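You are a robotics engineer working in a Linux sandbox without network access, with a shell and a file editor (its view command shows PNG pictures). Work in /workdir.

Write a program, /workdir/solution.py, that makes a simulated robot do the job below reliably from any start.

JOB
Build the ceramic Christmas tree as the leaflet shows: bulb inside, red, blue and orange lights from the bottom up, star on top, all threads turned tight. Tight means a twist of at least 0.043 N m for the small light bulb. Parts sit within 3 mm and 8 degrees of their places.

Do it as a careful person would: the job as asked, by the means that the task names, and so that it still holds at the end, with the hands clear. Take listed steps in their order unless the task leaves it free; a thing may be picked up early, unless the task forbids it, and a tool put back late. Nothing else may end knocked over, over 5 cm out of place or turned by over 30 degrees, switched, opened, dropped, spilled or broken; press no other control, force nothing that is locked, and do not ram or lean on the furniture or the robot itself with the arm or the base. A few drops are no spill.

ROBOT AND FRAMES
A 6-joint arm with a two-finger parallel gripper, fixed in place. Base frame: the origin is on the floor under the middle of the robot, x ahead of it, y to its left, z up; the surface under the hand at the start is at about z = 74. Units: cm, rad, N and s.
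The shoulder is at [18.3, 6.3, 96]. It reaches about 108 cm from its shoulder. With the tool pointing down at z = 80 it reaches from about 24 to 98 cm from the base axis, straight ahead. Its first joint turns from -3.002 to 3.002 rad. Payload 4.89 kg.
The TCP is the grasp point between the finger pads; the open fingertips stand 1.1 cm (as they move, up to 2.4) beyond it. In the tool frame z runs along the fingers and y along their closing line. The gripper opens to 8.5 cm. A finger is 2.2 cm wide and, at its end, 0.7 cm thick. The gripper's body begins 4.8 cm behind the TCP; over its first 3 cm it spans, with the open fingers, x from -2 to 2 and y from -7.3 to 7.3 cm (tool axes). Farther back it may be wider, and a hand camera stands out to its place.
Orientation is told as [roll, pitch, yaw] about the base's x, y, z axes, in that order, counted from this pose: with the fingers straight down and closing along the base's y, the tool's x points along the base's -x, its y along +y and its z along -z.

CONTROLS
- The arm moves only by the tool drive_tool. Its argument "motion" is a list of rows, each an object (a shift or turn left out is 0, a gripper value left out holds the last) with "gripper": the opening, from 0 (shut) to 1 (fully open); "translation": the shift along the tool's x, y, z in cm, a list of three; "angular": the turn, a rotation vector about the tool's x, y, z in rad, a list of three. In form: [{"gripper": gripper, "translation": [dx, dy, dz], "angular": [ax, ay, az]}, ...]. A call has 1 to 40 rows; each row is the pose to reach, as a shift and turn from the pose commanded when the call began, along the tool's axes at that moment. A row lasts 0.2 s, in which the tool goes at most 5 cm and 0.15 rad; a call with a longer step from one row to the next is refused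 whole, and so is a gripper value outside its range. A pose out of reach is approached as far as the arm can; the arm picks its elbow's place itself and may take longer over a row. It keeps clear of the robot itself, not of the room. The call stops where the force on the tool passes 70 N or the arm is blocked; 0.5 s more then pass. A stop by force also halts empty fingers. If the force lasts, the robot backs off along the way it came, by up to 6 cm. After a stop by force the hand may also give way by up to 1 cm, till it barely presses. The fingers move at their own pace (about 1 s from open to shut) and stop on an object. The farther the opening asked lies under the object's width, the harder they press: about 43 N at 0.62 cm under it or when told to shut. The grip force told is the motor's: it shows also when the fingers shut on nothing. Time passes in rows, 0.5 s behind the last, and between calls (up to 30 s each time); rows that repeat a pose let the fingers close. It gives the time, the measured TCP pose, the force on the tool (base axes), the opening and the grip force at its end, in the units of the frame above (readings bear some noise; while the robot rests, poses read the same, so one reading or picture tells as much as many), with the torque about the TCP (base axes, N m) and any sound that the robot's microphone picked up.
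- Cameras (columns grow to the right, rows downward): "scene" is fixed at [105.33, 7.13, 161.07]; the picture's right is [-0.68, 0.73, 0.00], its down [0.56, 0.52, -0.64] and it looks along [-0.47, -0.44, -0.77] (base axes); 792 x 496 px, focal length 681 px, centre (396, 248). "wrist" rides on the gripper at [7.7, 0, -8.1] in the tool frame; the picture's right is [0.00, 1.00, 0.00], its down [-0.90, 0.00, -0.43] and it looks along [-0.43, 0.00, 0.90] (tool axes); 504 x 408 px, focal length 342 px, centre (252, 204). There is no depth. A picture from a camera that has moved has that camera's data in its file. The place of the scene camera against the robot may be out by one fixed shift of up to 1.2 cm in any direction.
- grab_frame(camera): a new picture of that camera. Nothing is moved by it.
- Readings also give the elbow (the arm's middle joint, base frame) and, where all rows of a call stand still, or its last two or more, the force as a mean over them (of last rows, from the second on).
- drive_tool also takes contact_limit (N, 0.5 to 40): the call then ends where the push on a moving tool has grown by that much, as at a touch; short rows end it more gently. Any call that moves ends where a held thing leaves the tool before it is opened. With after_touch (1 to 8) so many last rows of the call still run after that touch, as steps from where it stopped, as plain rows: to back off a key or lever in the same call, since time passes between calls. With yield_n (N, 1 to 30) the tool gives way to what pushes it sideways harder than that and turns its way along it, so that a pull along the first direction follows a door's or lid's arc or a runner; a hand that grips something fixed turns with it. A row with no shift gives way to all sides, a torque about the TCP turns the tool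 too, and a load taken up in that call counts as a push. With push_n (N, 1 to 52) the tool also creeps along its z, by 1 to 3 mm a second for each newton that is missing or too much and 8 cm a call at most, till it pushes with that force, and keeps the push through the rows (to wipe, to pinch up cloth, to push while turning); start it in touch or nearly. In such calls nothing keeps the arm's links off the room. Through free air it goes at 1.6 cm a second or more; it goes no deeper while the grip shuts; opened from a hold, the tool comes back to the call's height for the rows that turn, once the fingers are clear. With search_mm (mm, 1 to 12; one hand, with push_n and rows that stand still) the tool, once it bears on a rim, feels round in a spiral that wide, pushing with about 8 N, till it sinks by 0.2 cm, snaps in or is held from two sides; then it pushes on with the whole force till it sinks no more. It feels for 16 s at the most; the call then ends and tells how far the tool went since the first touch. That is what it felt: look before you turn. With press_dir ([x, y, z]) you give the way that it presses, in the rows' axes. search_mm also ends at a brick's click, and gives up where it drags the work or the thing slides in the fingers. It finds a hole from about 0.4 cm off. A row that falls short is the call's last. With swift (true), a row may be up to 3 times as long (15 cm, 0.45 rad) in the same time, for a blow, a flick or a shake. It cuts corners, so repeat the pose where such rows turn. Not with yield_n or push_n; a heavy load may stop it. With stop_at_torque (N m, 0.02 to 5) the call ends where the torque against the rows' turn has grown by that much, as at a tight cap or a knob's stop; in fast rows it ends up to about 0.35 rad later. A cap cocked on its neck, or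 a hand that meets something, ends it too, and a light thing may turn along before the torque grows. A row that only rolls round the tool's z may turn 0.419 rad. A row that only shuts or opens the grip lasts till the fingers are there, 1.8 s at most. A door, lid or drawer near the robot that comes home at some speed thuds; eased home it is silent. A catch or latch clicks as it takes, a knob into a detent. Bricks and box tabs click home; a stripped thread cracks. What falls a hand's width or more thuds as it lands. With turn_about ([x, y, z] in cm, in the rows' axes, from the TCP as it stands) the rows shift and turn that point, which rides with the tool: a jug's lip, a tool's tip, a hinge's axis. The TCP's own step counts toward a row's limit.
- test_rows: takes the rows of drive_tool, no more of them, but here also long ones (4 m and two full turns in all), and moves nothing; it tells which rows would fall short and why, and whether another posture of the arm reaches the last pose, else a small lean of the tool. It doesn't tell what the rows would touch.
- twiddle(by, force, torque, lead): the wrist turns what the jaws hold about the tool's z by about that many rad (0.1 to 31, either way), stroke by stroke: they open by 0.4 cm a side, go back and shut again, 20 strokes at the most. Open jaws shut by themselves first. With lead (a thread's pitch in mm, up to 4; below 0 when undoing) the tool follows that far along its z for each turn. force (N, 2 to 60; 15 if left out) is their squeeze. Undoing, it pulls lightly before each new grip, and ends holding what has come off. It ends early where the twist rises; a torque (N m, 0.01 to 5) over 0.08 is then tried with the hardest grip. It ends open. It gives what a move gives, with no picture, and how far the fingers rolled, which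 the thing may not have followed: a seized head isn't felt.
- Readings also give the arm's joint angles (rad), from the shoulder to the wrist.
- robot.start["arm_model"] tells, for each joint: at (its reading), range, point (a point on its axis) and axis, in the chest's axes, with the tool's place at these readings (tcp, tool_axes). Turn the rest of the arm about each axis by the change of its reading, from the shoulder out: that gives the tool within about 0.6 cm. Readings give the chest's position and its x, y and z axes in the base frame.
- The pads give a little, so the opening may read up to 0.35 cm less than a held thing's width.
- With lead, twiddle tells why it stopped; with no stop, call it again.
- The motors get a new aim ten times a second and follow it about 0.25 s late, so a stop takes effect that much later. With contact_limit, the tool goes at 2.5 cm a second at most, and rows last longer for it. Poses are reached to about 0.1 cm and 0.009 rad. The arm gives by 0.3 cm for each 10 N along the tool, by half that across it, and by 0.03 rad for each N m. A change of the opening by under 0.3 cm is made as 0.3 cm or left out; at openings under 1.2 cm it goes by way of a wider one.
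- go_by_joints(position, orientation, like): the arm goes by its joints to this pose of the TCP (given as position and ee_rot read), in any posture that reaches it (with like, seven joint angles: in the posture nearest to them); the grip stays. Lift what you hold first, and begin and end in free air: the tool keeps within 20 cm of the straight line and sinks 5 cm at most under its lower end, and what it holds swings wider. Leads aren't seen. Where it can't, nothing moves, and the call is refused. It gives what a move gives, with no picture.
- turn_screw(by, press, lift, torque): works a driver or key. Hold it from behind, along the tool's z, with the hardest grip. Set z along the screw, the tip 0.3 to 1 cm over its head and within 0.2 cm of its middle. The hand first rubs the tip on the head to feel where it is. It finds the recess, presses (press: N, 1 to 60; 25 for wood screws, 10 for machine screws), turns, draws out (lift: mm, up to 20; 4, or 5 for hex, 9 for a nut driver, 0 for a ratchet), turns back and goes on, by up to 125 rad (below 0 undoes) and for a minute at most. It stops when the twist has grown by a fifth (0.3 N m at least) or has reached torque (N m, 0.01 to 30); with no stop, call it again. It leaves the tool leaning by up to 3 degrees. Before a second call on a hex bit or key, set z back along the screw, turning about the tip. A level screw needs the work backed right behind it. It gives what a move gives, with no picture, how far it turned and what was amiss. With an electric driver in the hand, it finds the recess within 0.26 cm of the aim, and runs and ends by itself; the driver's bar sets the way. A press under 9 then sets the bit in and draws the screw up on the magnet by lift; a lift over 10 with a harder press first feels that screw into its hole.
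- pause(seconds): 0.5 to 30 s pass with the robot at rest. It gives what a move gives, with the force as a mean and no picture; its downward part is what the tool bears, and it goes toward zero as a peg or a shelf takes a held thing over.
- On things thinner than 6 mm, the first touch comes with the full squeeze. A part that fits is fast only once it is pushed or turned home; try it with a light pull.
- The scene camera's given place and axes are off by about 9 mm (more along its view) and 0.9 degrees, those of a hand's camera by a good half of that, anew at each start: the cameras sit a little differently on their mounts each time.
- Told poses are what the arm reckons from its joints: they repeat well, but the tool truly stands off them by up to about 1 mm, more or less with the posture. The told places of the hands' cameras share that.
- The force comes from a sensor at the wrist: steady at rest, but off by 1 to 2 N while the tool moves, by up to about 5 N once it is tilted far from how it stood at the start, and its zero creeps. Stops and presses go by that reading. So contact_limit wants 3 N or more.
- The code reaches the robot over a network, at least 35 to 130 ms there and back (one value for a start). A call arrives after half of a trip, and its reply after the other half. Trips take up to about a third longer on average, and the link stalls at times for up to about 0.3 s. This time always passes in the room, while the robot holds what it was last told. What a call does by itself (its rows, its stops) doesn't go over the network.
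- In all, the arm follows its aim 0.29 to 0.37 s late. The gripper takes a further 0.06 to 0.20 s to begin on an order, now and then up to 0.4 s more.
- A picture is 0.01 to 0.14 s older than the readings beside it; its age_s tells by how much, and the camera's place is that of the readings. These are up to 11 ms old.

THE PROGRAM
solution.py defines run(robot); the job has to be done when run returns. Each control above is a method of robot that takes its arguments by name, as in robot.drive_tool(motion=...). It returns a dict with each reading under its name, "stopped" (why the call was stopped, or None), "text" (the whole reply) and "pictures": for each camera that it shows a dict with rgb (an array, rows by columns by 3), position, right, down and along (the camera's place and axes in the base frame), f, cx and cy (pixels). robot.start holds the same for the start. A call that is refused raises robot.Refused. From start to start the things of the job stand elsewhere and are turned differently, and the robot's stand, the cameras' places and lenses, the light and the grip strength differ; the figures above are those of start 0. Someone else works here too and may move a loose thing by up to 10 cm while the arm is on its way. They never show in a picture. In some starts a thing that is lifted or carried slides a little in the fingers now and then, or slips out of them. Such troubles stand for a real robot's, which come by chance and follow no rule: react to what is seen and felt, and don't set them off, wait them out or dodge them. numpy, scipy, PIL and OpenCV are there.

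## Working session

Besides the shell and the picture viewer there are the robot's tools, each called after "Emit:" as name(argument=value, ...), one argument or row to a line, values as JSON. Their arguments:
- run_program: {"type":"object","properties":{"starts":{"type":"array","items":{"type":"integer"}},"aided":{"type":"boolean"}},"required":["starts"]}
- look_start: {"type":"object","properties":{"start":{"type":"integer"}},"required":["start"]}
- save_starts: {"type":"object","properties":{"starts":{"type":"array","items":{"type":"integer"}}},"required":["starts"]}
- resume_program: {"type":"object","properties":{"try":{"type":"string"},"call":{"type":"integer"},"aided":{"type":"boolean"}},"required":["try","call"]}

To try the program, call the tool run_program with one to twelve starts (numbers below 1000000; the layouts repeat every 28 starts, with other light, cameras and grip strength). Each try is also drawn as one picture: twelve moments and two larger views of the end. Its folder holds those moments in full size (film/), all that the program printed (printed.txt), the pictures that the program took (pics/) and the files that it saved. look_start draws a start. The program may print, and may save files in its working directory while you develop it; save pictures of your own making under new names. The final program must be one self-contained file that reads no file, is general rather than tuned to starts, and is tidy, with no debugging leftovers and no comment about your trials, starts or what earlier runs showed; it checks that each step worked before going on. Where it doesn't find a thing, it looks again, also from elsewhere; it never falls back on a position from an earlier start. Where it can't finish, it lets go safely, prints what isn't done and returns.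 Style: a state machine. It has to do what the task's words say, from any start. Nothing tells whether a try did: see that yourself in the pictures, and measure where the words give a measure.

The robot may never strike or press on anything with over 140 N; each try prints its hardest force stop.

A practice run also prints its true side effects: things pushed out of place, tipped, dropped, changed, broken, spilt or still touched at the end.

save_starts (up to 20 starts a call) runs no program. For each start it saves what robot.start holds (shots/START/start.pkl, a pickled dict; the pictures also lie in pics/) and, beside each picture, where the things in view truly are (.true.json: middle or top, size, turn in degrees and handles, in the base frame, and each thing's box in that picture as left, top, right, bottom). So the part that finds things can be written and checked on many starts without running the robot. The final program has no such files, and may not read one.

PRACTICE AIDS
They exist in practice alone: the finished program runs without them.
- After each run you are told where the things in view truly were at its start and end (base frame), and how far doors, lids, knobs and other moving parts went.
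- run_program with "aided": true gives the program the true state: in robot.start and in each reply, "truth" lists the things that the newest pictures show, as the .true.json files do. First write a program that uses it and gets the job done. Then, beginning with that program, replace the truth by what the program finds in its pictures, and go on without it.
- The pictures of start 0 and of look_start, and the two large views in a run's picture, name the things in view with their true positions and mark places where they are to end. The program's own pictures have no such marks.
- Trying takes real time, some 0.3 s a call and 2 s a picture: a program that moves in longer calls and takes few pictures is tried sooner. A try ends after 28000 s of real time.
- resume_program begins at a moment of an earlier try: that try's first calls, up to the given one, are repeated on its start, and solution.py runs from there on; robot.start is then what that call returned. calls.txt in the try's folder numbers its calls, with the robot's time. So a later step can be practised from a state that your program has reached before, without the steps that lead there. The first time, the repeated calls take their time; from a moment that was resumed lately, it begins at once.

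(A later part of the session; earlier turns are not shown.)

```bash
cd /workdir; ls src dev; wc -l src/*; ls runs | tail -20
```

```text
dev:
bal.py
bal2.py
bal3.py
base.py
build.py
calls.py
casts.py
e1.py
e10.py
e2.py
e3.py
e4.py
e5.py
e6.py
e7.py
e8.py
e9.py
ed.py
ev1.py
ev2.py
ev3.py
h1.py
h2.py
h3.py
lastpics.py
lib.py
lib_old.py
lint.py
m1.py
m2.py
m3.py
m4.py
m5.py
m6.py
mkres.sh
mkset.py
mksweep.py
mont.py
p1.py
p2.py
pp.py
q1.py
q10.py
q11.py
q12.py
q2.py
q20.py
q21.py
q22.py
q23.py
q24.py
q25.py
q26.py
q27.py
q28.py
q3.py
q4.py
q5.py
q6.py
q7.py
q8.py
q9.py
r1.py
r10.py
r11.py
r12.py
r13.py
r14.py
r15.py
r2.py
r3.py
r4.py
r5.py
r6.py
r7.py
r8.py
r9.py
rec.py
s.sh
savew.py
sets.py
summ.py
sweeps.py
t1.py
t10.py
t11.py
t12.py
t13.py
t2.py
t3.py
t4.py
t5.py
t6.py
t7.py
t8.py
t9.py
tile.py
tr.py
tv.py
v.py
x_back.py
x_chaos.py
x_probe.py
x_recentre.py
x_resume.py
x_room.py
x_survey.py
x_sweep.py

src:
a_geometry.py
b_parts.py
c_vision.py
d_arm.py
e_find.py
f_world.py
g_plan.py
h_skills.py
i_builder.py
   155 src/a_geometry.py
   169 src/b_parts.py
   411 src/c_vision.py
   311 src/d_arm.py
   227 src/e_find.py
   455 src/f_world.py
   326 src/g_plan.py
   236 src/h_skills.py
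   356 src/i_builder.py
  2646 total
048_start307
048_start308
048_start309
048_start310
048_start311
048_start312
049_start301
050_start313
051_start313
051_start314
051_start315
051_start316
051_start317
051_start318
051_start319
051_start320
051_start321
051_start322
051_start323
051_start324
```

```bash
cd /workdir; python dev/build.py /workdir/dev/rec.py; wc -l solution.py; cat src/a_geometry.py src/b_parts.py src/c_vision.py
```

```text
2675 lines
2674 solution.py
"""Builds the ceramic Christmas tree: bulb, tree, red, blue and orange lights, star.

The hand camera is calibrated on the holes of the peg board. Every part is found by colour,
then measured by fitting its known shape to the edges in the pictures. Grasps and paths are
checked against a model of the arm and of all that stands on the table. `Builder` is the state
machine. Units are cm, rad and N, in the base frame unless said otherwise.
"""

import collections
import contextlib
import functools
import itertools

import cv2
import numpy as np
from scipy.optimize import least_squares
from scipy.sparse.csgraph import dijkstra
from scipy.spatial import ConvexHull, cKDTree
from scipy.spatial.transform import Rotation


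class Setback(Exception):
    """A step did not work out; the table has to be looked over before going on."""


# ---------------------------------------------------------------------------------------------
# Geometry
# ---------------------------------------------------------------------------------------------

UP = np.array([0.0, 0.0, 1.0])
FINGERS_DOWN = np.diag([-1.0, 1.0, -1.0])


def norm(vectors):
    return np.linalg.norm(vectors, axis=-1)


def unit(vectors):
    vectors = np.asarray(vectors, float)
    return vectors / np.maximum(norm(vectors), 1e-9)[..., None]


def wrap(angle, period=2 * np.pi):
    return (angle + period / 2) % period - period / 2


def bearing(vector):
    return np.arctan2(vector[1], vector[0])


def level(angle):
    """The horizontal unit vector with this bearing."""
    return np.array([np.cos(angle), np.sin(angle), 0.0])


def apart(a, b):
    """Horizontal distance."""
    return norm(np.asarray(a)[..., :2] - np.asarray(b)[..., :2])


def depth_within(corners, points):
    """How far points lie inside a convex polygon."""
    sides = ConvexHull(corners).equations
    return -(np.asarray(points)[..., :2] @ sides[:, :2].T + sides[:, 2]).max(-1)


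def angle_between(a, b):
    return np.arccos(np.clip(np.sum(unit(a) * unit(b), -1), -1.0, 1.0))


def rotation(vector):
    return Rotation.from_rotvec(vector).as_matrix()


def rotation_vector(matrix):
    return Rotation.from_matrix(matrix).as_rotvec()


def swing(start, end):
    """The smallest rotation that takes one direction to another."""
    return rotation(unit(np.cross(start, end)) * angle_between(start, end))


def hand_axes(heading, lean=0.0):
    """Tool axes with the camera behind the heading; a positive lean points the fingers ahead."""
    return rotation(heading * UP) @ rotation([0.0, -lean, 0.0]) @ FINGERS_DOWN


class Pose:
    """A position `p` with axes `R`; `@` composes poses or maps points."""

    def __init__(self, p=(0.0, 0.0, 0.0), R=None):
        self.p = np.array(p, float)
        self.R = np.eye(3) if R is None else np.array(R, float)

    def __matmul__(self, other):
        if isinstance(other, Pose):
            return Pose(self @ other.p, self.R @ other.R)
        return np.asarray(other, float) @ self.R.T + self.p

    def inverse(self):
        return Pose(-self.p @ self.R, self.R.T)

    def shifted(self, shift):
        return Pose(self.p + shift, self.R)

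    def turned(self, matrix, pivot):
        return Pose(pivot + matrix @ (self.p - pivot), matrix @ self.R)

    @property
    def axis(self):
        return self.R[:, 2]

    @property
    def tilt(self):
        return angle_between(self.axis, UP)

    @property
    def yaw(self):
        return bearing(self.R[:, 0])


def upright(position, yaw=0.0):
    return Pose(position, rotation(yaw * UP))


def line(start, end, spacing):
    start, end = np.asarray(start, float), np.asarray(end, float)
    return np.linspace(start, end, int(np.ceil(norm(end - start) / spacing)) + 1)


def ring(radius, z, count=28):
    angles = np.arange(count) * 2 * np.pi / count
    return np.c_[radius * np.cos(angles), radius * np.sin(angles), np.full(count, z)]


def rings(profile):
    """Corner points of the solid of revolution with this (radius, z) profile."""
    return np.vstack([ring(radius, z) for radius, z in profile])


def shell(profile, spacing):
    """Points spread over the surface of a solid of revolution."""
    steps = np.vstack([line(a, b, spacing) for a, b in zip(profile, profile[1:])])
    return np.vstack([ring(r, z, int(2 * np.pi * r / spacing) + 1) for r, z in steps])


def slab(length, width, height, spacing=0.5):
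    """Points spread over the top and the sides of a box that stands on the origin."""
    grid = np.array([[x, y, z] for x in line([-length / 2], [length / 2], spacing)[:, 0]
                     for y in line([-width / 2], [width / 2], spacing)[:, 0]
                     for z in line([0.0], [height], spacing)[:, 0]])
    return grid[(np.abs(grid) > np.array([length / 2, width / 2, height]) - 1e-6).any(1)]


# ---------------------------------------------------------------------------------------------
# The parts. Each has its origin at its lower end and its z axis upward, as it is when built in.
# ---------------------------------------------------------------------------------------------

# Where the pads take a part: they close along the y axis of `frame`, till they are `width` apart.
Grip = collections.namedtuple("Grip", "frame width")


class Kind:
    """What a part looks like, what room it takes and how it is held."""

    def __init__(self, name, surface, outline=(), colour=None, spot=0.0, area=(0.0, 0.0),
                 grip_at=0.0, width=0.0, lying_grip=None, room=2.0, squeeze=9.0, balls=(),
                 stem=0.0, weight=0.0):
        self.name = name
        self.surface = surface      # points on its surface
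        self.outline = outline      # convex pieces as (corner points, colour)
        self.colour = colour        # the colour by which it is found
        self.spot = spot            # height of the middle of that colour
        self.area = area            # least and most of that colour that a camera sees, cm^2
        self.grip = Grip(Pose(grip_at * UP), width)     # for when it stands
        self.lying_grip = lying_grip
        self.room = room            # how far below its grip the pads may reach
        self.squeeze = squeeze      # how far under its width the fingers are asked to close
        self.balls = np.array(balls, float).reshape(-1, 4)  # spheres that cover it when carried
        self.stem = stem            # length of the end that goes into a hole
        self.weight = weight
        self.firm = max(weight + 1.5, 4.0)      # the push with which it is set down


class Thing:
    """A part at a place."""

    def __init__(self, kind, pose):
        self.kind = kind
        self.pose = pose

    @property
    def spot(self):
        return self.pose @ (self.kind.spot * UP)

    @property
    def surface(self):
        return self.pose @ self.kind.surface

    @property
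    def lies(self):
        return self.pose.tilt > 0.9


def light_kind(colour):
    stem = [(0.2, 0.0), (0.24, 0.1), (0.24, 1.2)]
    head = [(0.52, 1.15), (0.6, 1.6), (0.63, 2.1), (0.58, 2.6), (0.42, 3.15), (0.22, 3.58),
            (0.04, 3.8)]
    return Kind(colour + " light", shell(stem + head, 0.35),
                [(rings(head), colour), (rings(stem), colour)], colour, spot=2.15,
                area=(0.5, 4.6), grip_at=2.15, width=1.28, room=0.75, squeeze=0.53, stem=1.15,
                lying_grip=Grip(Pose(2.3 * UP), 1.28),
                balls=[(0, 0, 0.3, 0.3), (0, 0, 0.8, 0.3), (0, 0, 1.8, 0.7), (0, 0, 3.0, 0.7)])


def bulb_kind():
    thread = [(0.23, 0.02), (0.5, 0.3), (0.54, 0.6), (0.54, 1.6)]
    glass = [(0.57, 1.63), (0.94, 2.2), (1.06, 2.65), (1.11, 3.1), (1.11, 3.5), (1.03, 4.0),
             (0.93, 4.38), (0.59, 4.92), (0.1, 5.16)]
    return Kind("bulb", shell(thread + glass, 0.4),
                [(rings(glass), "white"), (rings(thread), "brass")], "white", spot=3.3,
                area=(2.5, 10.0), grip_at=3.15, width=2.2, squeeze=0.35, stem=0.9,
                lying_grip=Grip(Pose(3.3 * UP), 2.2),
                balls=[(0, 0, 0.6, 0.65), (0, 0, 1.4, 0.7), (0, 0, 2.8, 1.2), (0, 0, 4.0, 1.2)])


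def star_kind():
    """The star is flat in its own x-z plane. When it lies, it is held by its two lowest points."""
    middle = 4.2 * UP
    stalk = [(0.5, 1.2), (0.6, 1.5), (0.6, 2.6), (0.35, 3.3)]
    pin = [(0.22, 0.0), (0.27, 0.1), (0.27, 1.25)]
    hub = [middle + [0.0, 0.55, 0.0], middle - [0.0, 0.55, 0.0]]

    def corner(step, radius):
        return middle + radius * np.array([np.sin(step * np.pi / 5), 0, np.cos(step * np.pi / 5)])

    rays = [np.array([corner(k - 1, 1.05), corner(k, 2.5), corner(k + 1, 1.05)] + hub)
            for k in range(0, 10, 2)]
    edges = [line(ray[1], other, 0.4) for ray in rays for other in ray]
    return Kind("star", np.vstack(edges + [shell(pin + stalk, 0.4)]),
                [(piece, "yellow") for piece in rays + [rings(stalk), rings(pin)]], "yellow",
                spot=3.7, area=(1.5, 12.0), grip_at=2.35, width=1.2, room=0.7, squeeze=0.6,
                lying_grip=Grip(upright(2.55 * UP, np.pi / 2), 2.94), stem=1.25,
                balls=[(0, 0, 0.35, 0.35), (0, 0, 1.8, 0.7), (0, 0, 4.2, 2.5)])


SEAT_HEIGHT = 3.55      # the foot's shoulder, which the tree stands on
SOCKET_HEIGHT = 5.7     # rim of the bulb's socket
THREAD_LENGTH = 1.6     # how deep the bulb sits when it is screwed home
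FOOT_RADIUS = 7.2


def foot_kind():
    body = [(7.1, 0.0), (FOOT_RADIUS, 0.9), (6.0, SEAT_HEIGHT)]
    top = [(3.35, SEAT_HEIGHT), (3.1, 4.7), (2.8, 4.7), (2.8, 3.6)]
    socket = [(1.2, 3.6), (1.2, SOCKET_HEIGHT)]
    balls = [(*point, 1.4) for radius in (2.0, 4.0, 6.0) for point in ring(radius, 1.4, 18)]
    return Kind("foot", shell(body + top + socket + [(0.7, SOCKET_HEIGHT)], 0.5),
                [(rings(body), "white"), (rings(socket), "dark")],
                grip_at=5.1, room=0.7, width=2.4, weight=8.5, balls=balls)


TREE_HEIGHT = 19.9
TREE_RADIUS = 9.4
TIERS = {"red": (8.27, 3.6, 0.0), "blue": (6.28, 8.64, np.pi / 8),
         "orange": (4.38, 13.24, np.pi / 4)}   # radius, height and bearing of the first socket
SOCKETS = [(colour, radius * level(angle + k * np.pi / 2) + z * UP)
           for colour, (radius, z, angle) in TIERS.items() for k in range(4)]
SOCKET_MOUTHS = np.array([mouth for _, mouth in SOCKETS])
SOCKET_RADIUS = 0.42


def tree_kind():
    """Four cones of eight branches each, every other one turned by half a branch."""
    surface = [shell([(1.3, 16.4), (1.3, TREE_HEIGHT), (0.6, TREE_HEIGHT)], 0.45)]
    for tier, (radius, low, high) in enumerate([(TREE_RADIUS, 0.0, 5.2), (7.35, 4.8, 10.0),
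                                                (5.4, 9.5, 14.4), (3.2, 14.0, 16.8)]):
        for z in line([low], [high], 0.4)[:, 0]:
            corners = ring(radius - max(z - low - 0.9, 0.0) / 1.08, z, 16)
            corners[1 - tier % 2::2, :2] *= 0.79
            surface += [line(a, b, 0.45)[1:] for a, b in zip(corners, np.roll(corners, 1, 0))]
    surface += [place + shell([(0.8, -2.5), (0.75, 0.05)], 0.5) for _, place in SOCKETS]
    neck = rings([(1.28, 17.3), (1.28, 19.7), (1.1, TREE_HEIGHT)])
    crown = rings([(2.7, 15.2), (1.35, 17.5)])
    balls = [(*point, 2.2) for point in ring(7.4, 2.0, 16)]
    balls += [(0, 0, 6.5, 6.5), (0, 0, 11.0, 5.5), (0, 0, 2.0, 2.0)]
    return Kind("tree", np.vstack(surface), [(neck, "green"), (crown, "green")],
                grip_at=18.9, width=2.64, balls=balls, stem=1.15, weight=5.8)


WOOD_HEIGHT = 2.0
BOARD_HOLES = np.array([[x, y, WOOD_HEIGHT] for x in (-6.75, -2.25, 2.25, 6.75)
                        for y in (-5.0, 0.0, 5.0)])
BOARD_HOLE_RADIUS = 0.35
LEAFLET_SLOPE = np.array([0.0, np.cos(1.08), np.sin(1.08)])
LEAFLET_TREES = [(13.1, 4.1), (0.0, 4.0), (-13.2, 12.6), (0.0, 12.6), (13.2, 11.5), (13.2, 21.0)]
LEAFLET_BLANKS = [(x, up) for x in (-18.5, -6.6, 6.6, 19.0) for up in (4.0, 12.6)]


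def on_leaflet(across, up):
    return np.array([across, 0.0, 0.0]) + up * LEAFLET_SLOPE


LEAFLET_FACE = np.vstack([line(on_leaflet(x, 0.0), on_leaflet(x, 30.0), 0.75)
                          for x in np.linspace(-21.0, 21.0, 57)])


def leaflet_kind():
    """Its origin is the middle of the lower edge; it leans back along its own y."""
    stand = [line([x, y, 0.0], [x, y, 1.8 * min(y, 14.0)], 2.0)
             for x in (-21.0, 21.0) for y in np.arange(2.0, 20.0, 2.0)]
    corners = np.array([on_leaflet(x, up) for x in (-21.0, 21.0) for up in (0.0, 29.7)])
    return Kind("leaflet", np.vstack([LEAFLET_FACE] + stand), [(corners, "white")])


LIGHTS = {colour: light_kind(colour) for colour in TIERS}
BULB, STAR, FOOT, TREE = bulb_kind(), star_kind(), foot_kind(), tree_kind()
SMALL_KINDS = [*LIGHTS.values(), BULB, STAR]
BOARD = Kind("board", slab(17.9, 14.3, WOOD_HEIGHT))
BLOCK = Kind("block", slab(6.0, 6.0, WOOD_HEIGHT), [(slab(6.0, 6.0, WOOD_HEIGHT, 6.0), "wood")])
LEAFLET = leaflet_kind()


# ---------------------------------------------------------------------------------------------
# Pictures
# ---------------------------------------------------------------------------------------------

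TABLE_CHROMA = np.array([0.09, -0.18])      # log(R/G) and log(B/G) of the table top
TABLE_BRIGHTNESS = 145.0
CONTRASTS = {"red": (1.0, -1.25, 0.0), "orange": (1.0, -1.25, 0.0), "blue": (-0.5, -0.55, 1.0),
             "yellow": (0.0, 1.0, -1.4), "brass": (0.3, 0.7, -1.5), "green": (-1.6, 1.5, 0.0),
             "white": (-0.6, 0.0, 1.0), "dark": (-0.2, -0.3, -0.2), "wood": (0.75, 0.0, -1.1)}


def chroma(image):
    logs = np.log(image + 4.0)
    return logs[..., 0] - logs[..., 1], logs[..., 2] - logs[..., 1]


def sample(image, pixels):
    pixels = np.asarray(pixels, np.float32)
    return cv2.remap(image, pixels[..., 0], pixels[..., 1], cv2.INTER_LINEAR,
                     borderMode=cv2.BORDER_REPLICATE)


def paint_hull(canvas, pixels):
    hull = cv2.convexHull(np.round(np.asarray(pixels) * 16).astype(np.int32))
    cv2.fillConvexPoly(canvas, hull, 1, shift=4)


class Camera:
    """What is learnt about a camera: how it sits on its mount, and its colour balance."""

    def __init__(self):
        self.mount = Pose()
        self.gain = np.ones(3, np.float32)

    def balance(self, pictures, samples):
        """Scale the channels so that the table, which most samples show, gets its usual colour."""
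        samples = samples[samples[:, 1] > 60][::len(samples) // 1000 + 1]
        if len(samples) < 10:
            return
        guesses = np.stack(chroma(samples), 1)
        crowds = cKDTree(guesses).query_ball_point(guesses, 0.04, return_length=True)
        middle = guesses[np.argmax(crowds)]
        shade = 0.6 * np.median(samples[norm(guesses - middle) < 0.04, 1])
        pixels = np.vstack([cv2.blur(picture.rgb, (5, 5))[::6, ::6].reshape(-1, 3)
                            for picture in pictures] + [samples]).astype(np.float32)
        colours = np.stack(chroma(pixels), 1)
        for _ in range(3):
            table = (norm(colours - middle) < 0.04) & (pixels[:, 1] > shade)
< truncated lines 375-451 >
...               "white": (np.abs(a - 0.02) < 0.09) & (b > -0.125) & (b < 0.1) & (light > 0.45),
                "paper": (np.abs(a - 0.04) < 0.09) & (b > -0.17) & (b < 0.05) & (light > 0.45),
                "wood": (a > 0.15) & (a < 0.46) & (b < -0.27) & (b > -0.8),
                "green": (a < -0.13) & (b < -0.06) & (light < 1.1),
                "dark": (light < 0.4) & (np.abs(a) < 0.3) & (np.abs(b) < 0.35),
                "red": (a > 0.62) & (b > -0.1 - 0.45 * a),
                "orange": (a > 0.43) & (b < -0.1 - 0.7 * a) & (b < -0.55) & (image[..., 0] > 70),
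                "blue": (b > 0.3) & (b > a + 0.4) & (image[..., 2] > 30),
                "yellow": golden & (b < -1.05),
                "brass": golden & (b < -0.42),
            }
        return self._masks[colour]

    def contrast(self, colour):
        """An image that is bright on things of this colour and darker around them."""
        if colour not in self._contrasts:
            self._contrasts[colour] = self.balanced() @ np.float32(CONTRASTS[colour])
        return self._contrasts[colour]

    def patches(self, colour):
        """Middles and areas (px^2) of the whole patches of a colour."""
        mask = cv2.morphologyEx(self.mask(colour).astype(np.uint8), cv2.MORPH_CLOSE,
                                np.ones((3, 3), np.uint8))
        _, _, stats, middles = cv2.connectedComponentsWithStats(mask)
        corner, extent, area = stats[:, :2], stats[:, 2:4], stats[:, 4]
        whole = (corner > 0).all(1) & (corner + extent < self.size).all(1) & (area >= 12)
        whole &= self.open_at(np.nan_to_num(middles))
        return middles[whole], area[whole]

    def dots(self):
        """Middles and diameters (px) of the dark, round spots on a brighter ground."""
        grey = self.balanced()[..., :2].mean(2)
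        ground = cv2.morphologyEx(grey, cv2.MORPH_CLOSE,
                                  cv2.getStructuringElement(cv2.MORPH_ELLIPSE, (21, 21)))
        dark = ((grey < 0.55 * ground) & (ground > 55) & ~self.hidden).astype(np.uint8)
        count, labels, stats, _ = cv2.connectedComponentsWithStats(dark, connectivity=4)
        found = []
        for index in range(1, count):
            x, y, width, height, area = stats[index]
            if not (5 <= area <= 330 and area > 0.5 * width * height
                    and 4 <= x < self.size[0] - width - 4 and 4 <= y < self.size[1] - height - 4):
                continue
            window = np.s_[y - 4:y + height + 4, x - 4:x + width + 4]
            spot = (labels[window] == index).astype(np.uint8)
            near = cv2.dilate(spot, np.ones((3, 3), np.uint8))
            rim = grey[window][cv2.dilate(spot, np.ones((5, 5), np.uint8)) > near]
            inner, outer = np.percentile(grey[window][spot > 0], 30), np.percentile(rim, 25)
            if np.percentile(rim, 10) < max(1.5 * inner, 50.0):
                continue
            moments = cv2.moments(near * np.clip(
                (0.9 * outer - grey[window]) / (0.9 * outer - 1.2 * inner), 0.0, 1.0))
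            found.append([x - 4 + moments["m10"] / moments["m00"],
                          y - 4 + moments["m01"] / moments["m00"], max(width, height)])
        found = np.array(found).reshape(-1, 3)
        return found[:, :2], found[:, 2]


# ---------------------------------------------------------------------------------------------
# Fitting shapes to pictures
# ---------------------------------------------------------------------------------------------

def contour(picture, outline, pose):
    """Points along a shape's silhouette: (in its own frame, pixels, outward normals, colour)."""
    hulls = []
    for corners, colour in outline:
        pixels = picture.project(pose @ corners).astype(np.float32)
        order = cv2.convexHull(pixels, returnPoints=False)[:, 0]
        hulls.append((corners[order], pixels[order], colour))
    for corners, pixels, colour in hulls:
        loop = np.r_[np.arange(len(pixels)), 0]
        run = np.r_[0.0, np.cumsum(norm(np.diff(pixels[loop], axis=0)))]
        marks = np.linspace(0.0, run[-1], int(np.clip(run[-1] / 2.5, 10, 70)), endpoint=False)
        points = np.stack([np.interp(marks, run, column) for column in corners[loop].T], 1)
        seen = picture.project(pose @ points)
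        normals = unit(np.roll(seen, -1, 0) - np.roll(seen, 1, 0))[:, ::-1] * [1.0, -1.0]
        normals *= np.sign(np.sum(normals * (seen - seen.mean(0))))
        keep = picture.open_at(seen - 2.5 * normals, 6)
        for _, other, other_colour in hulls:
            if other is not pixels and other_colour == colour:
                keep &= np.array([cv2.pointPolygonTest(other, tuple(map(float, pixel)), False) < 0
                                  for pixel in seen + 1.2 * normals])
        if keep.any():
            yield points[keep], seen[keep], normals[keep], colour


def edge_offsets(picture, pixels, normals, colour, reach):
    """How far along each normal the colour ends; NaN where no edge is seen."""
    steps = np.arange(-reach - 1.0, reach + 1.01, 0.5)
    spots = pixels[:, None] + steps[:, None] * normals[:, None]
    sideways = (normals[:, ::-1] * [1.0, -1.0])[:, None]
    profile = sum(sample(picture.contrast(colour), spots + k * sideways) for k in (-1, 0, 1)) / 3
    drop, steps = profile[:, :-2] - profile[:, 2:], steps[1:-1]
    weighted = drop * np.exp(-0.5 * (steps / reach) ** 2)
    peaks = (drop[:, 1:-1] >= drop[:, :-2]) & (drop[:, 1:-1] >= drop[:, 2:])
    best = np.argmax(weighted[:, 1:-1] * peaks, 1) + 1
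    rows = np.arange(len(pixels))
    before, top, after = drop[rows, best - 1], drop[rows, best], drop[rows, best + 1]
    shift = 0.25 * (before - after) / np.minimum(before - 2 * top + after, -1e-6)
    return np.where((top > 3.5) & peaks[rows, best - 1], steps[best] + shift, np.nan)


def fit_shape(outline, pose, pictures, slack, reach=6.0, frame=None, start=None):
    """Move a shape onto its edges in the pictures.

    `slack` holds how far it may plausibly be from `pose`: three shifts along and three turns
    about the axes of `frame`. Returns the pose and the share of the silhouette that fits.
    """
    frame = Pose(pose.p) if frame is None else frame
    scale = np.r_[slack, 0.4]       # the last unknown is a common bias of the edges, in pixels
    state = np.zeros(7)
    if start is not None:
        state[:3] = (start @ (pose.inverse() @ frame.p) - frame.p) @ frame.R
        state[3:6] = rotation_vector(start.R @ pose.R.T) @ frame.R

    def placed(values):
        return pose.turned(rotation(frame.R @ values[3:6]), frame.p).shifted(frame.R @ values[:3])

    share = 0.0
    for span in (reach, reach, max(reach / 2, 2.5), max(reach / 2, 2.5), 2.5, 2.5):
        current, rows, gaps, weights = placed(state), [], [], []
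        nudged = [placed(state + 1e-3 * np.eye(7)[k]) for k in range(6)]
        for picture in pictures:
            for points, pixels, normals, colour in contour(picture, outline, current):
                slopes = [np.sum((picture.project(other @ points) - pixels) * normals, 1) / 1e-3
                          for other in nudged]
                rows.append(np.c_[np.stack(slopes, 1), np.ones(len(points))])
                gaps.append(edge_offsets(picture, pixels, normals, colour, span) - state[6])
                weights.append(np.full(len(points), 0.6))
        if not rows:
            return current, 0.0
        rows, gaps, weights = np.vstack(rows), np.concatenate(gaps), np.concatenate(weights)
        found, step = np.isfinite(gaps), np.zeros(7)
        for _ in range(4):
            errors = gaps[found] - rows[found] @ step
            weighted = rows[found].T * weights[found] / (1 + (errors / (0.3 * span)) ** 2)
            step = np.linalg.solve(weighted @ rows[found] + np.diag(scale ** -2.0),
                                   weighted @ gaps[found] - state * scale ** -2.0)
        state += step
        share = np.sum(np.abs(gaps[found] - rows[found] @ step) < 1.2) / max(len(gaps), 12)
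    return placed(state), share


def overlap(outline, pose, pictures):
    """Area (cm^2) of a shape that shows its colours, less the area that does not."""
    total = 0.0
    for picture in pictures:
        shapes = [(picture.project(pose @ corners), colour) for corners, colour in outline]
        everything = np.vstack([pixels for pixels, _ in shapes])
        low = np.clip(everything.min(0) - 1, 0, picture.size - 1).astype(int)
        high = np.clip(everything.max(0) + 2, low + 1, picture.size).astype(int)
        window = np.s_[low[1]:high[1], low[0]:high[0]]
        for colour in {colour for _, colour in shapes}:
            canvas = np.zeros(picture.hidden[window].shape, np.uint8)
            for pixels in (pixels for pixels, other in shapes if other == colour):
                paint_hull(canvas, pixels - low)
            inside = picture.mask(colour)[window][(canvas > 0) & ~picture.hidden[window]]
            scale = picture.depth(pose.p) / picture.focal
            total += (1.6 * inside.sum() - 0.6 * inside.size) * scale ** 2
    return total / len(pictures)


def colour_share(colour, points, pictures):
    return np.mean([picture.lookup(picture.mask(colour), picture.project(points))
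                    for picture in pictures])


def shows_colours(outline, pose, pictures):
    """Whether each colour of a shape is seen in the middle of its pieces."""
    for colour in {colour for _, colour in outline}:
        inner = np.array([corners.mean(0) for corners, other in outline if other == colour])
        if colour_share(colour, (pose @ inner)[:, None] + ring(0.12, 0.0, 5), pictures) < 0.3:
            return False
    return True


def crossing(eyes, rays):
    """The point nearest to all these lines of sight."""
    across = np.eye(3) - rays[:, :, None] * rays[:, None, :]
    return np.linalg.solve(across.sum(0), np.einsum("nij,nj->i", across, eyes))


def triangulate(kind, pictures, lowest, highest):
    """Places at which patches of the kind's colour and size agree between pictures.

    Returns (place, pictures that show it), the best supported first.
    """
    sights = [(index, picture.pose.p, picture.rays(middle), area / picture.focal ** 2)
              for index, picture in enumerate(pictures)
              for middle, area in zip(*picture.patches(kind.colour))]
    if len(sights) < 2:
        return []
    source, eyes, rays, solid = (np.array(column) for column in zip(*sights))
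    along = np.array([pictures[index].pose.axis for index in source])

    def misses(place):
        offsets = place - eyes
        area = solid * np.sum(offsets * along, 1) ** 2 * np.sum(rays * along, 1)
        miss = norm(np.cross(offsets, rays)) / (0.3 + 0.06 * kind.area[1])
        return np.where((area > kind.area[0]) & (area < kind.area[1]), miss, np.inf)

    options = []
    for i, j in itertools.combinations(range(len(sights)), 2):
        normal = np.cross(rays[i], rays[j])
        if (source[i] == source[j] or norm(normal) < 0.17
                or abs((eyes[i] - eyes[j]) @ normal) > 1.5 * norm(normal)):
            continue
        place = crossing(eyes[[i, j]], rays[[i, j]])
        miss = misses(place)
        if lowest < place[2] < highest and max(miss[i], miss[j]) < 1.0:
            options.append((np.sum(1.5 - miss[miss < 1.0]), place, np.flatnonzero(miss < 1.0)))
    found, used = [], np.zeros(len(sights), bool)
    for _, place, members in sorted(options, key=lambda option: -option[0]):
        if len(set(source[members[~used[members]]])) >= 2:
            used[members] = True
            views = [pictures[index] for index in sorted(set(source[members]))]
            found.append((crossing(eyes[members], rays[members]), views))
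    return found


def resting_axes(kind):
    """A spread of the ways in which a small part can stand, lean or lie."""
    turns = [rotation(angle * UP) for angle in np.arange(16) * np.pi / 8]
    lying = [turn @ rotation([np.pi / 2, 0.0, 0.0]) for turn in turns]
    if kind is STAR:
        return turns[:8] + lying
    return [np.eye(3)] + lying + [turn @ rotation([0.6, 0.0, 0.0]) for turn in turns[::2]]


def measure_small(kind, place, pictures, floor):
    """The pose of the small part whose colour shows at this place, and how well it fits."""
    pictures = sorted(pictures, key=lambda picture: picture.depth(place))[:3]
    guesses = [Pose(place - kind.spot * R[:, 2], R) for R in resting_axes(kind)]
    guesses = [guess for guess in guesses if (guess @ kind.surface)[:, 2].min() > floor - 0.9]
    guesses.sort(key=lambda guess: -overlap(kind.outline, guess, pictures))
    reach = np.clip(0.5 * pictures[0].focal / pictures[0].depth(place), 3.0, 8.0)
    slack = (0.5, 0.5, 0.5, 0.4, 0.4, 0.4 if kind is STAR else 1e-3)
    fits = [fit_shape(kind.outline, guess, pictures, slack, reach, Pose(place, guess.R))
            for guess in guesses[:4]]
    fits = [fit for fit in fits if shows_colours(kind.outline, fit[0], pictures)]
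    return max(fits, key=lambda fit: fit[1], default=(None, 0.0))


def match_pattern(pattern, poses, sightings, tolerance):
    """Score each pose by how many pattern points have a sighting on them.

    A sighting is (picture, pixels, indices of the pattern points that the pixels may be).
    """
    points = np.array([pose @ pattern for pose in poses])
    scores = np.zeros(len(poses))
    for picture, pixels, indices in sightings:
        if len(pixels):
            gaps = cKDTree(pixels).query(picture.project(points[:, indices]))[0]
            gaps *= picture.depth(points[:, indices]) / picture.focal
            scores += np.clip(1 - (gaps / tolerance) ** 2, 0.0, None).sum(1)
    return scores


def pair_up(points, sightings, tolerance):
    """The (picture, pattern indices, pixels) of the sightings that lie on these points."""
    pairs = []
    for picture, pixels, indices in sightings:
        if len(pixels):
            indices = np.asarray(indices)
            gaps, nearest = cKDTree(pixels).query(picture.project(points[indices]))
            close = gaps * picture.depth(points[indices]) / picture.focal < tolerance
            if close.any():
                pairs.append((picture, indices[close], pixels[nearest[close]]))
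    return pairs


def fit_pattern(pattern, pose, sightings, slack, tolerances=(0.6, 0.3)):
    """Refine a pose on point sightings; returns it with the pairs that were used."""
    def placed(values):
        return Pose(pose.p + values[:3], rotation(values[3:]) @ pose.R)

    def errors(values):
        points = placed(values) @ pattern
        return np.concatenate([(picture.project(points[indices]) - pixels).ravel()
                               for picture, indices, pixels in pairs] + [0.6 * values / slack])

    state, pairs = np.zeros(6), []
    for tolerance in tolerances:
        pairs = pair_up(placed(state) @ pattern, sightings, tolerance)
        state = least_squares(errors, state, loss="soft_l1", f_scale=0.8, x_scale=slack).x
    return placed(state), pairs
```

Emit:
run_program(
  starts=[315],
)

```text
start 315: the program ran to its end; ended at 1086 s after 460 calls; force stops 0; side effects: none; picture: runs/060_start315/film.png
truly, at the start (base frame, cm): ceramic tree foot middle [66.7, -50.6, 76.8], turned -131.0 degrees; ceramic tree middle [94.3, -52.3, 83.9], turned -75.0 degrees; red peg light middle [26.1, -31.6, 75.9], turned 146.0 degrees; red peg light middle [18.4, -35.4, 75.9], turned -53.0 degrees; red peg light middle [38.6, -63.8, 75.9], turned 48.0 degrees; red peg light middle [21.9, -55.0, 75.9], turned -143.0 degrees; blue peg light middle [69.0, -35.1, 75.9], turned -78.0 degrees; blue peg light middle [51.0, -50.0, 75.9], turned -45.0 degrees; blue peg light middle [25.7, -61.9, 75.9], turned -127.0 degrees; blue peg light middle [23.6, -45.4, 75.9], turned -168.0 degrees; orange peg light middle [34.7, -72.3, 75.9], turned -69.0 degrees; orange peg light middle [52.3, -53.4, 75.9], turned -18.0 degrees; orange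 peg light middle [44.7, -66.4, 75.9], turned -18.0 degrees; orange peg light middle [64.7, -28.6, 75.9], turned 101.0 degrees; tree star middle [44.8, -55.7, 78.1], turned -179.0 degrees; small light bulb middle [49.3, -63.9, 75.1], turned 86.0 degrees
truly, at the end (base frame, cm): ceramic tree foot middle [63.3, -49.5, 76.8], turned -131.0 degrees; ceramic tree middle [63.3, -49.5, 87.5], turned -119.0 degrees; red peg light middle [70.5, -53.6, 81.9], turned 77.0 degrees; red peg light middle [67.4, -42.4, 81.9], turned -15.0 degrees; red peg light middle [59.2, -56.8, 81.9], turned -173.0 degrees; red peg light middle [56.1, -45.5, 81.9], turned -77.0 degrees; blue peg light middle [62.5, -55.8, 86.9], turned 51.0 degrees; blue peg light middle [57.1, -48.8, 86.9], turned -18.0 degrees; blue peg light middle [69.6, -50.2, 86.9], turned 125.0 degrees; blue peg light middle [64.1, -43.3, 86.9], turned -174.0 degrees; orange peg light middle [64.5, -53.8, 91.5], turned 116.0 degrees; orange peg light middle [67.6, -48.4, 91.5], turned 177.0 degrees; orange peg light middle [62.2, -45.3, 91.5], turned -25.0 degrees; orange peg light middle [59.1, -50.7, 91.5], turned 150.0 degrees; tree star middle [63.4, -49.6, 99.6], turned 151.0 degrees; tree leaflet middle [72.3, -79.4, 87.3], turned -177.0 degrees
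[460] The tree is built.
cpu 95 calls 460
```

```bash
cd /workdir; cp -r src tmp/src_060
```

```text
(no output)
```

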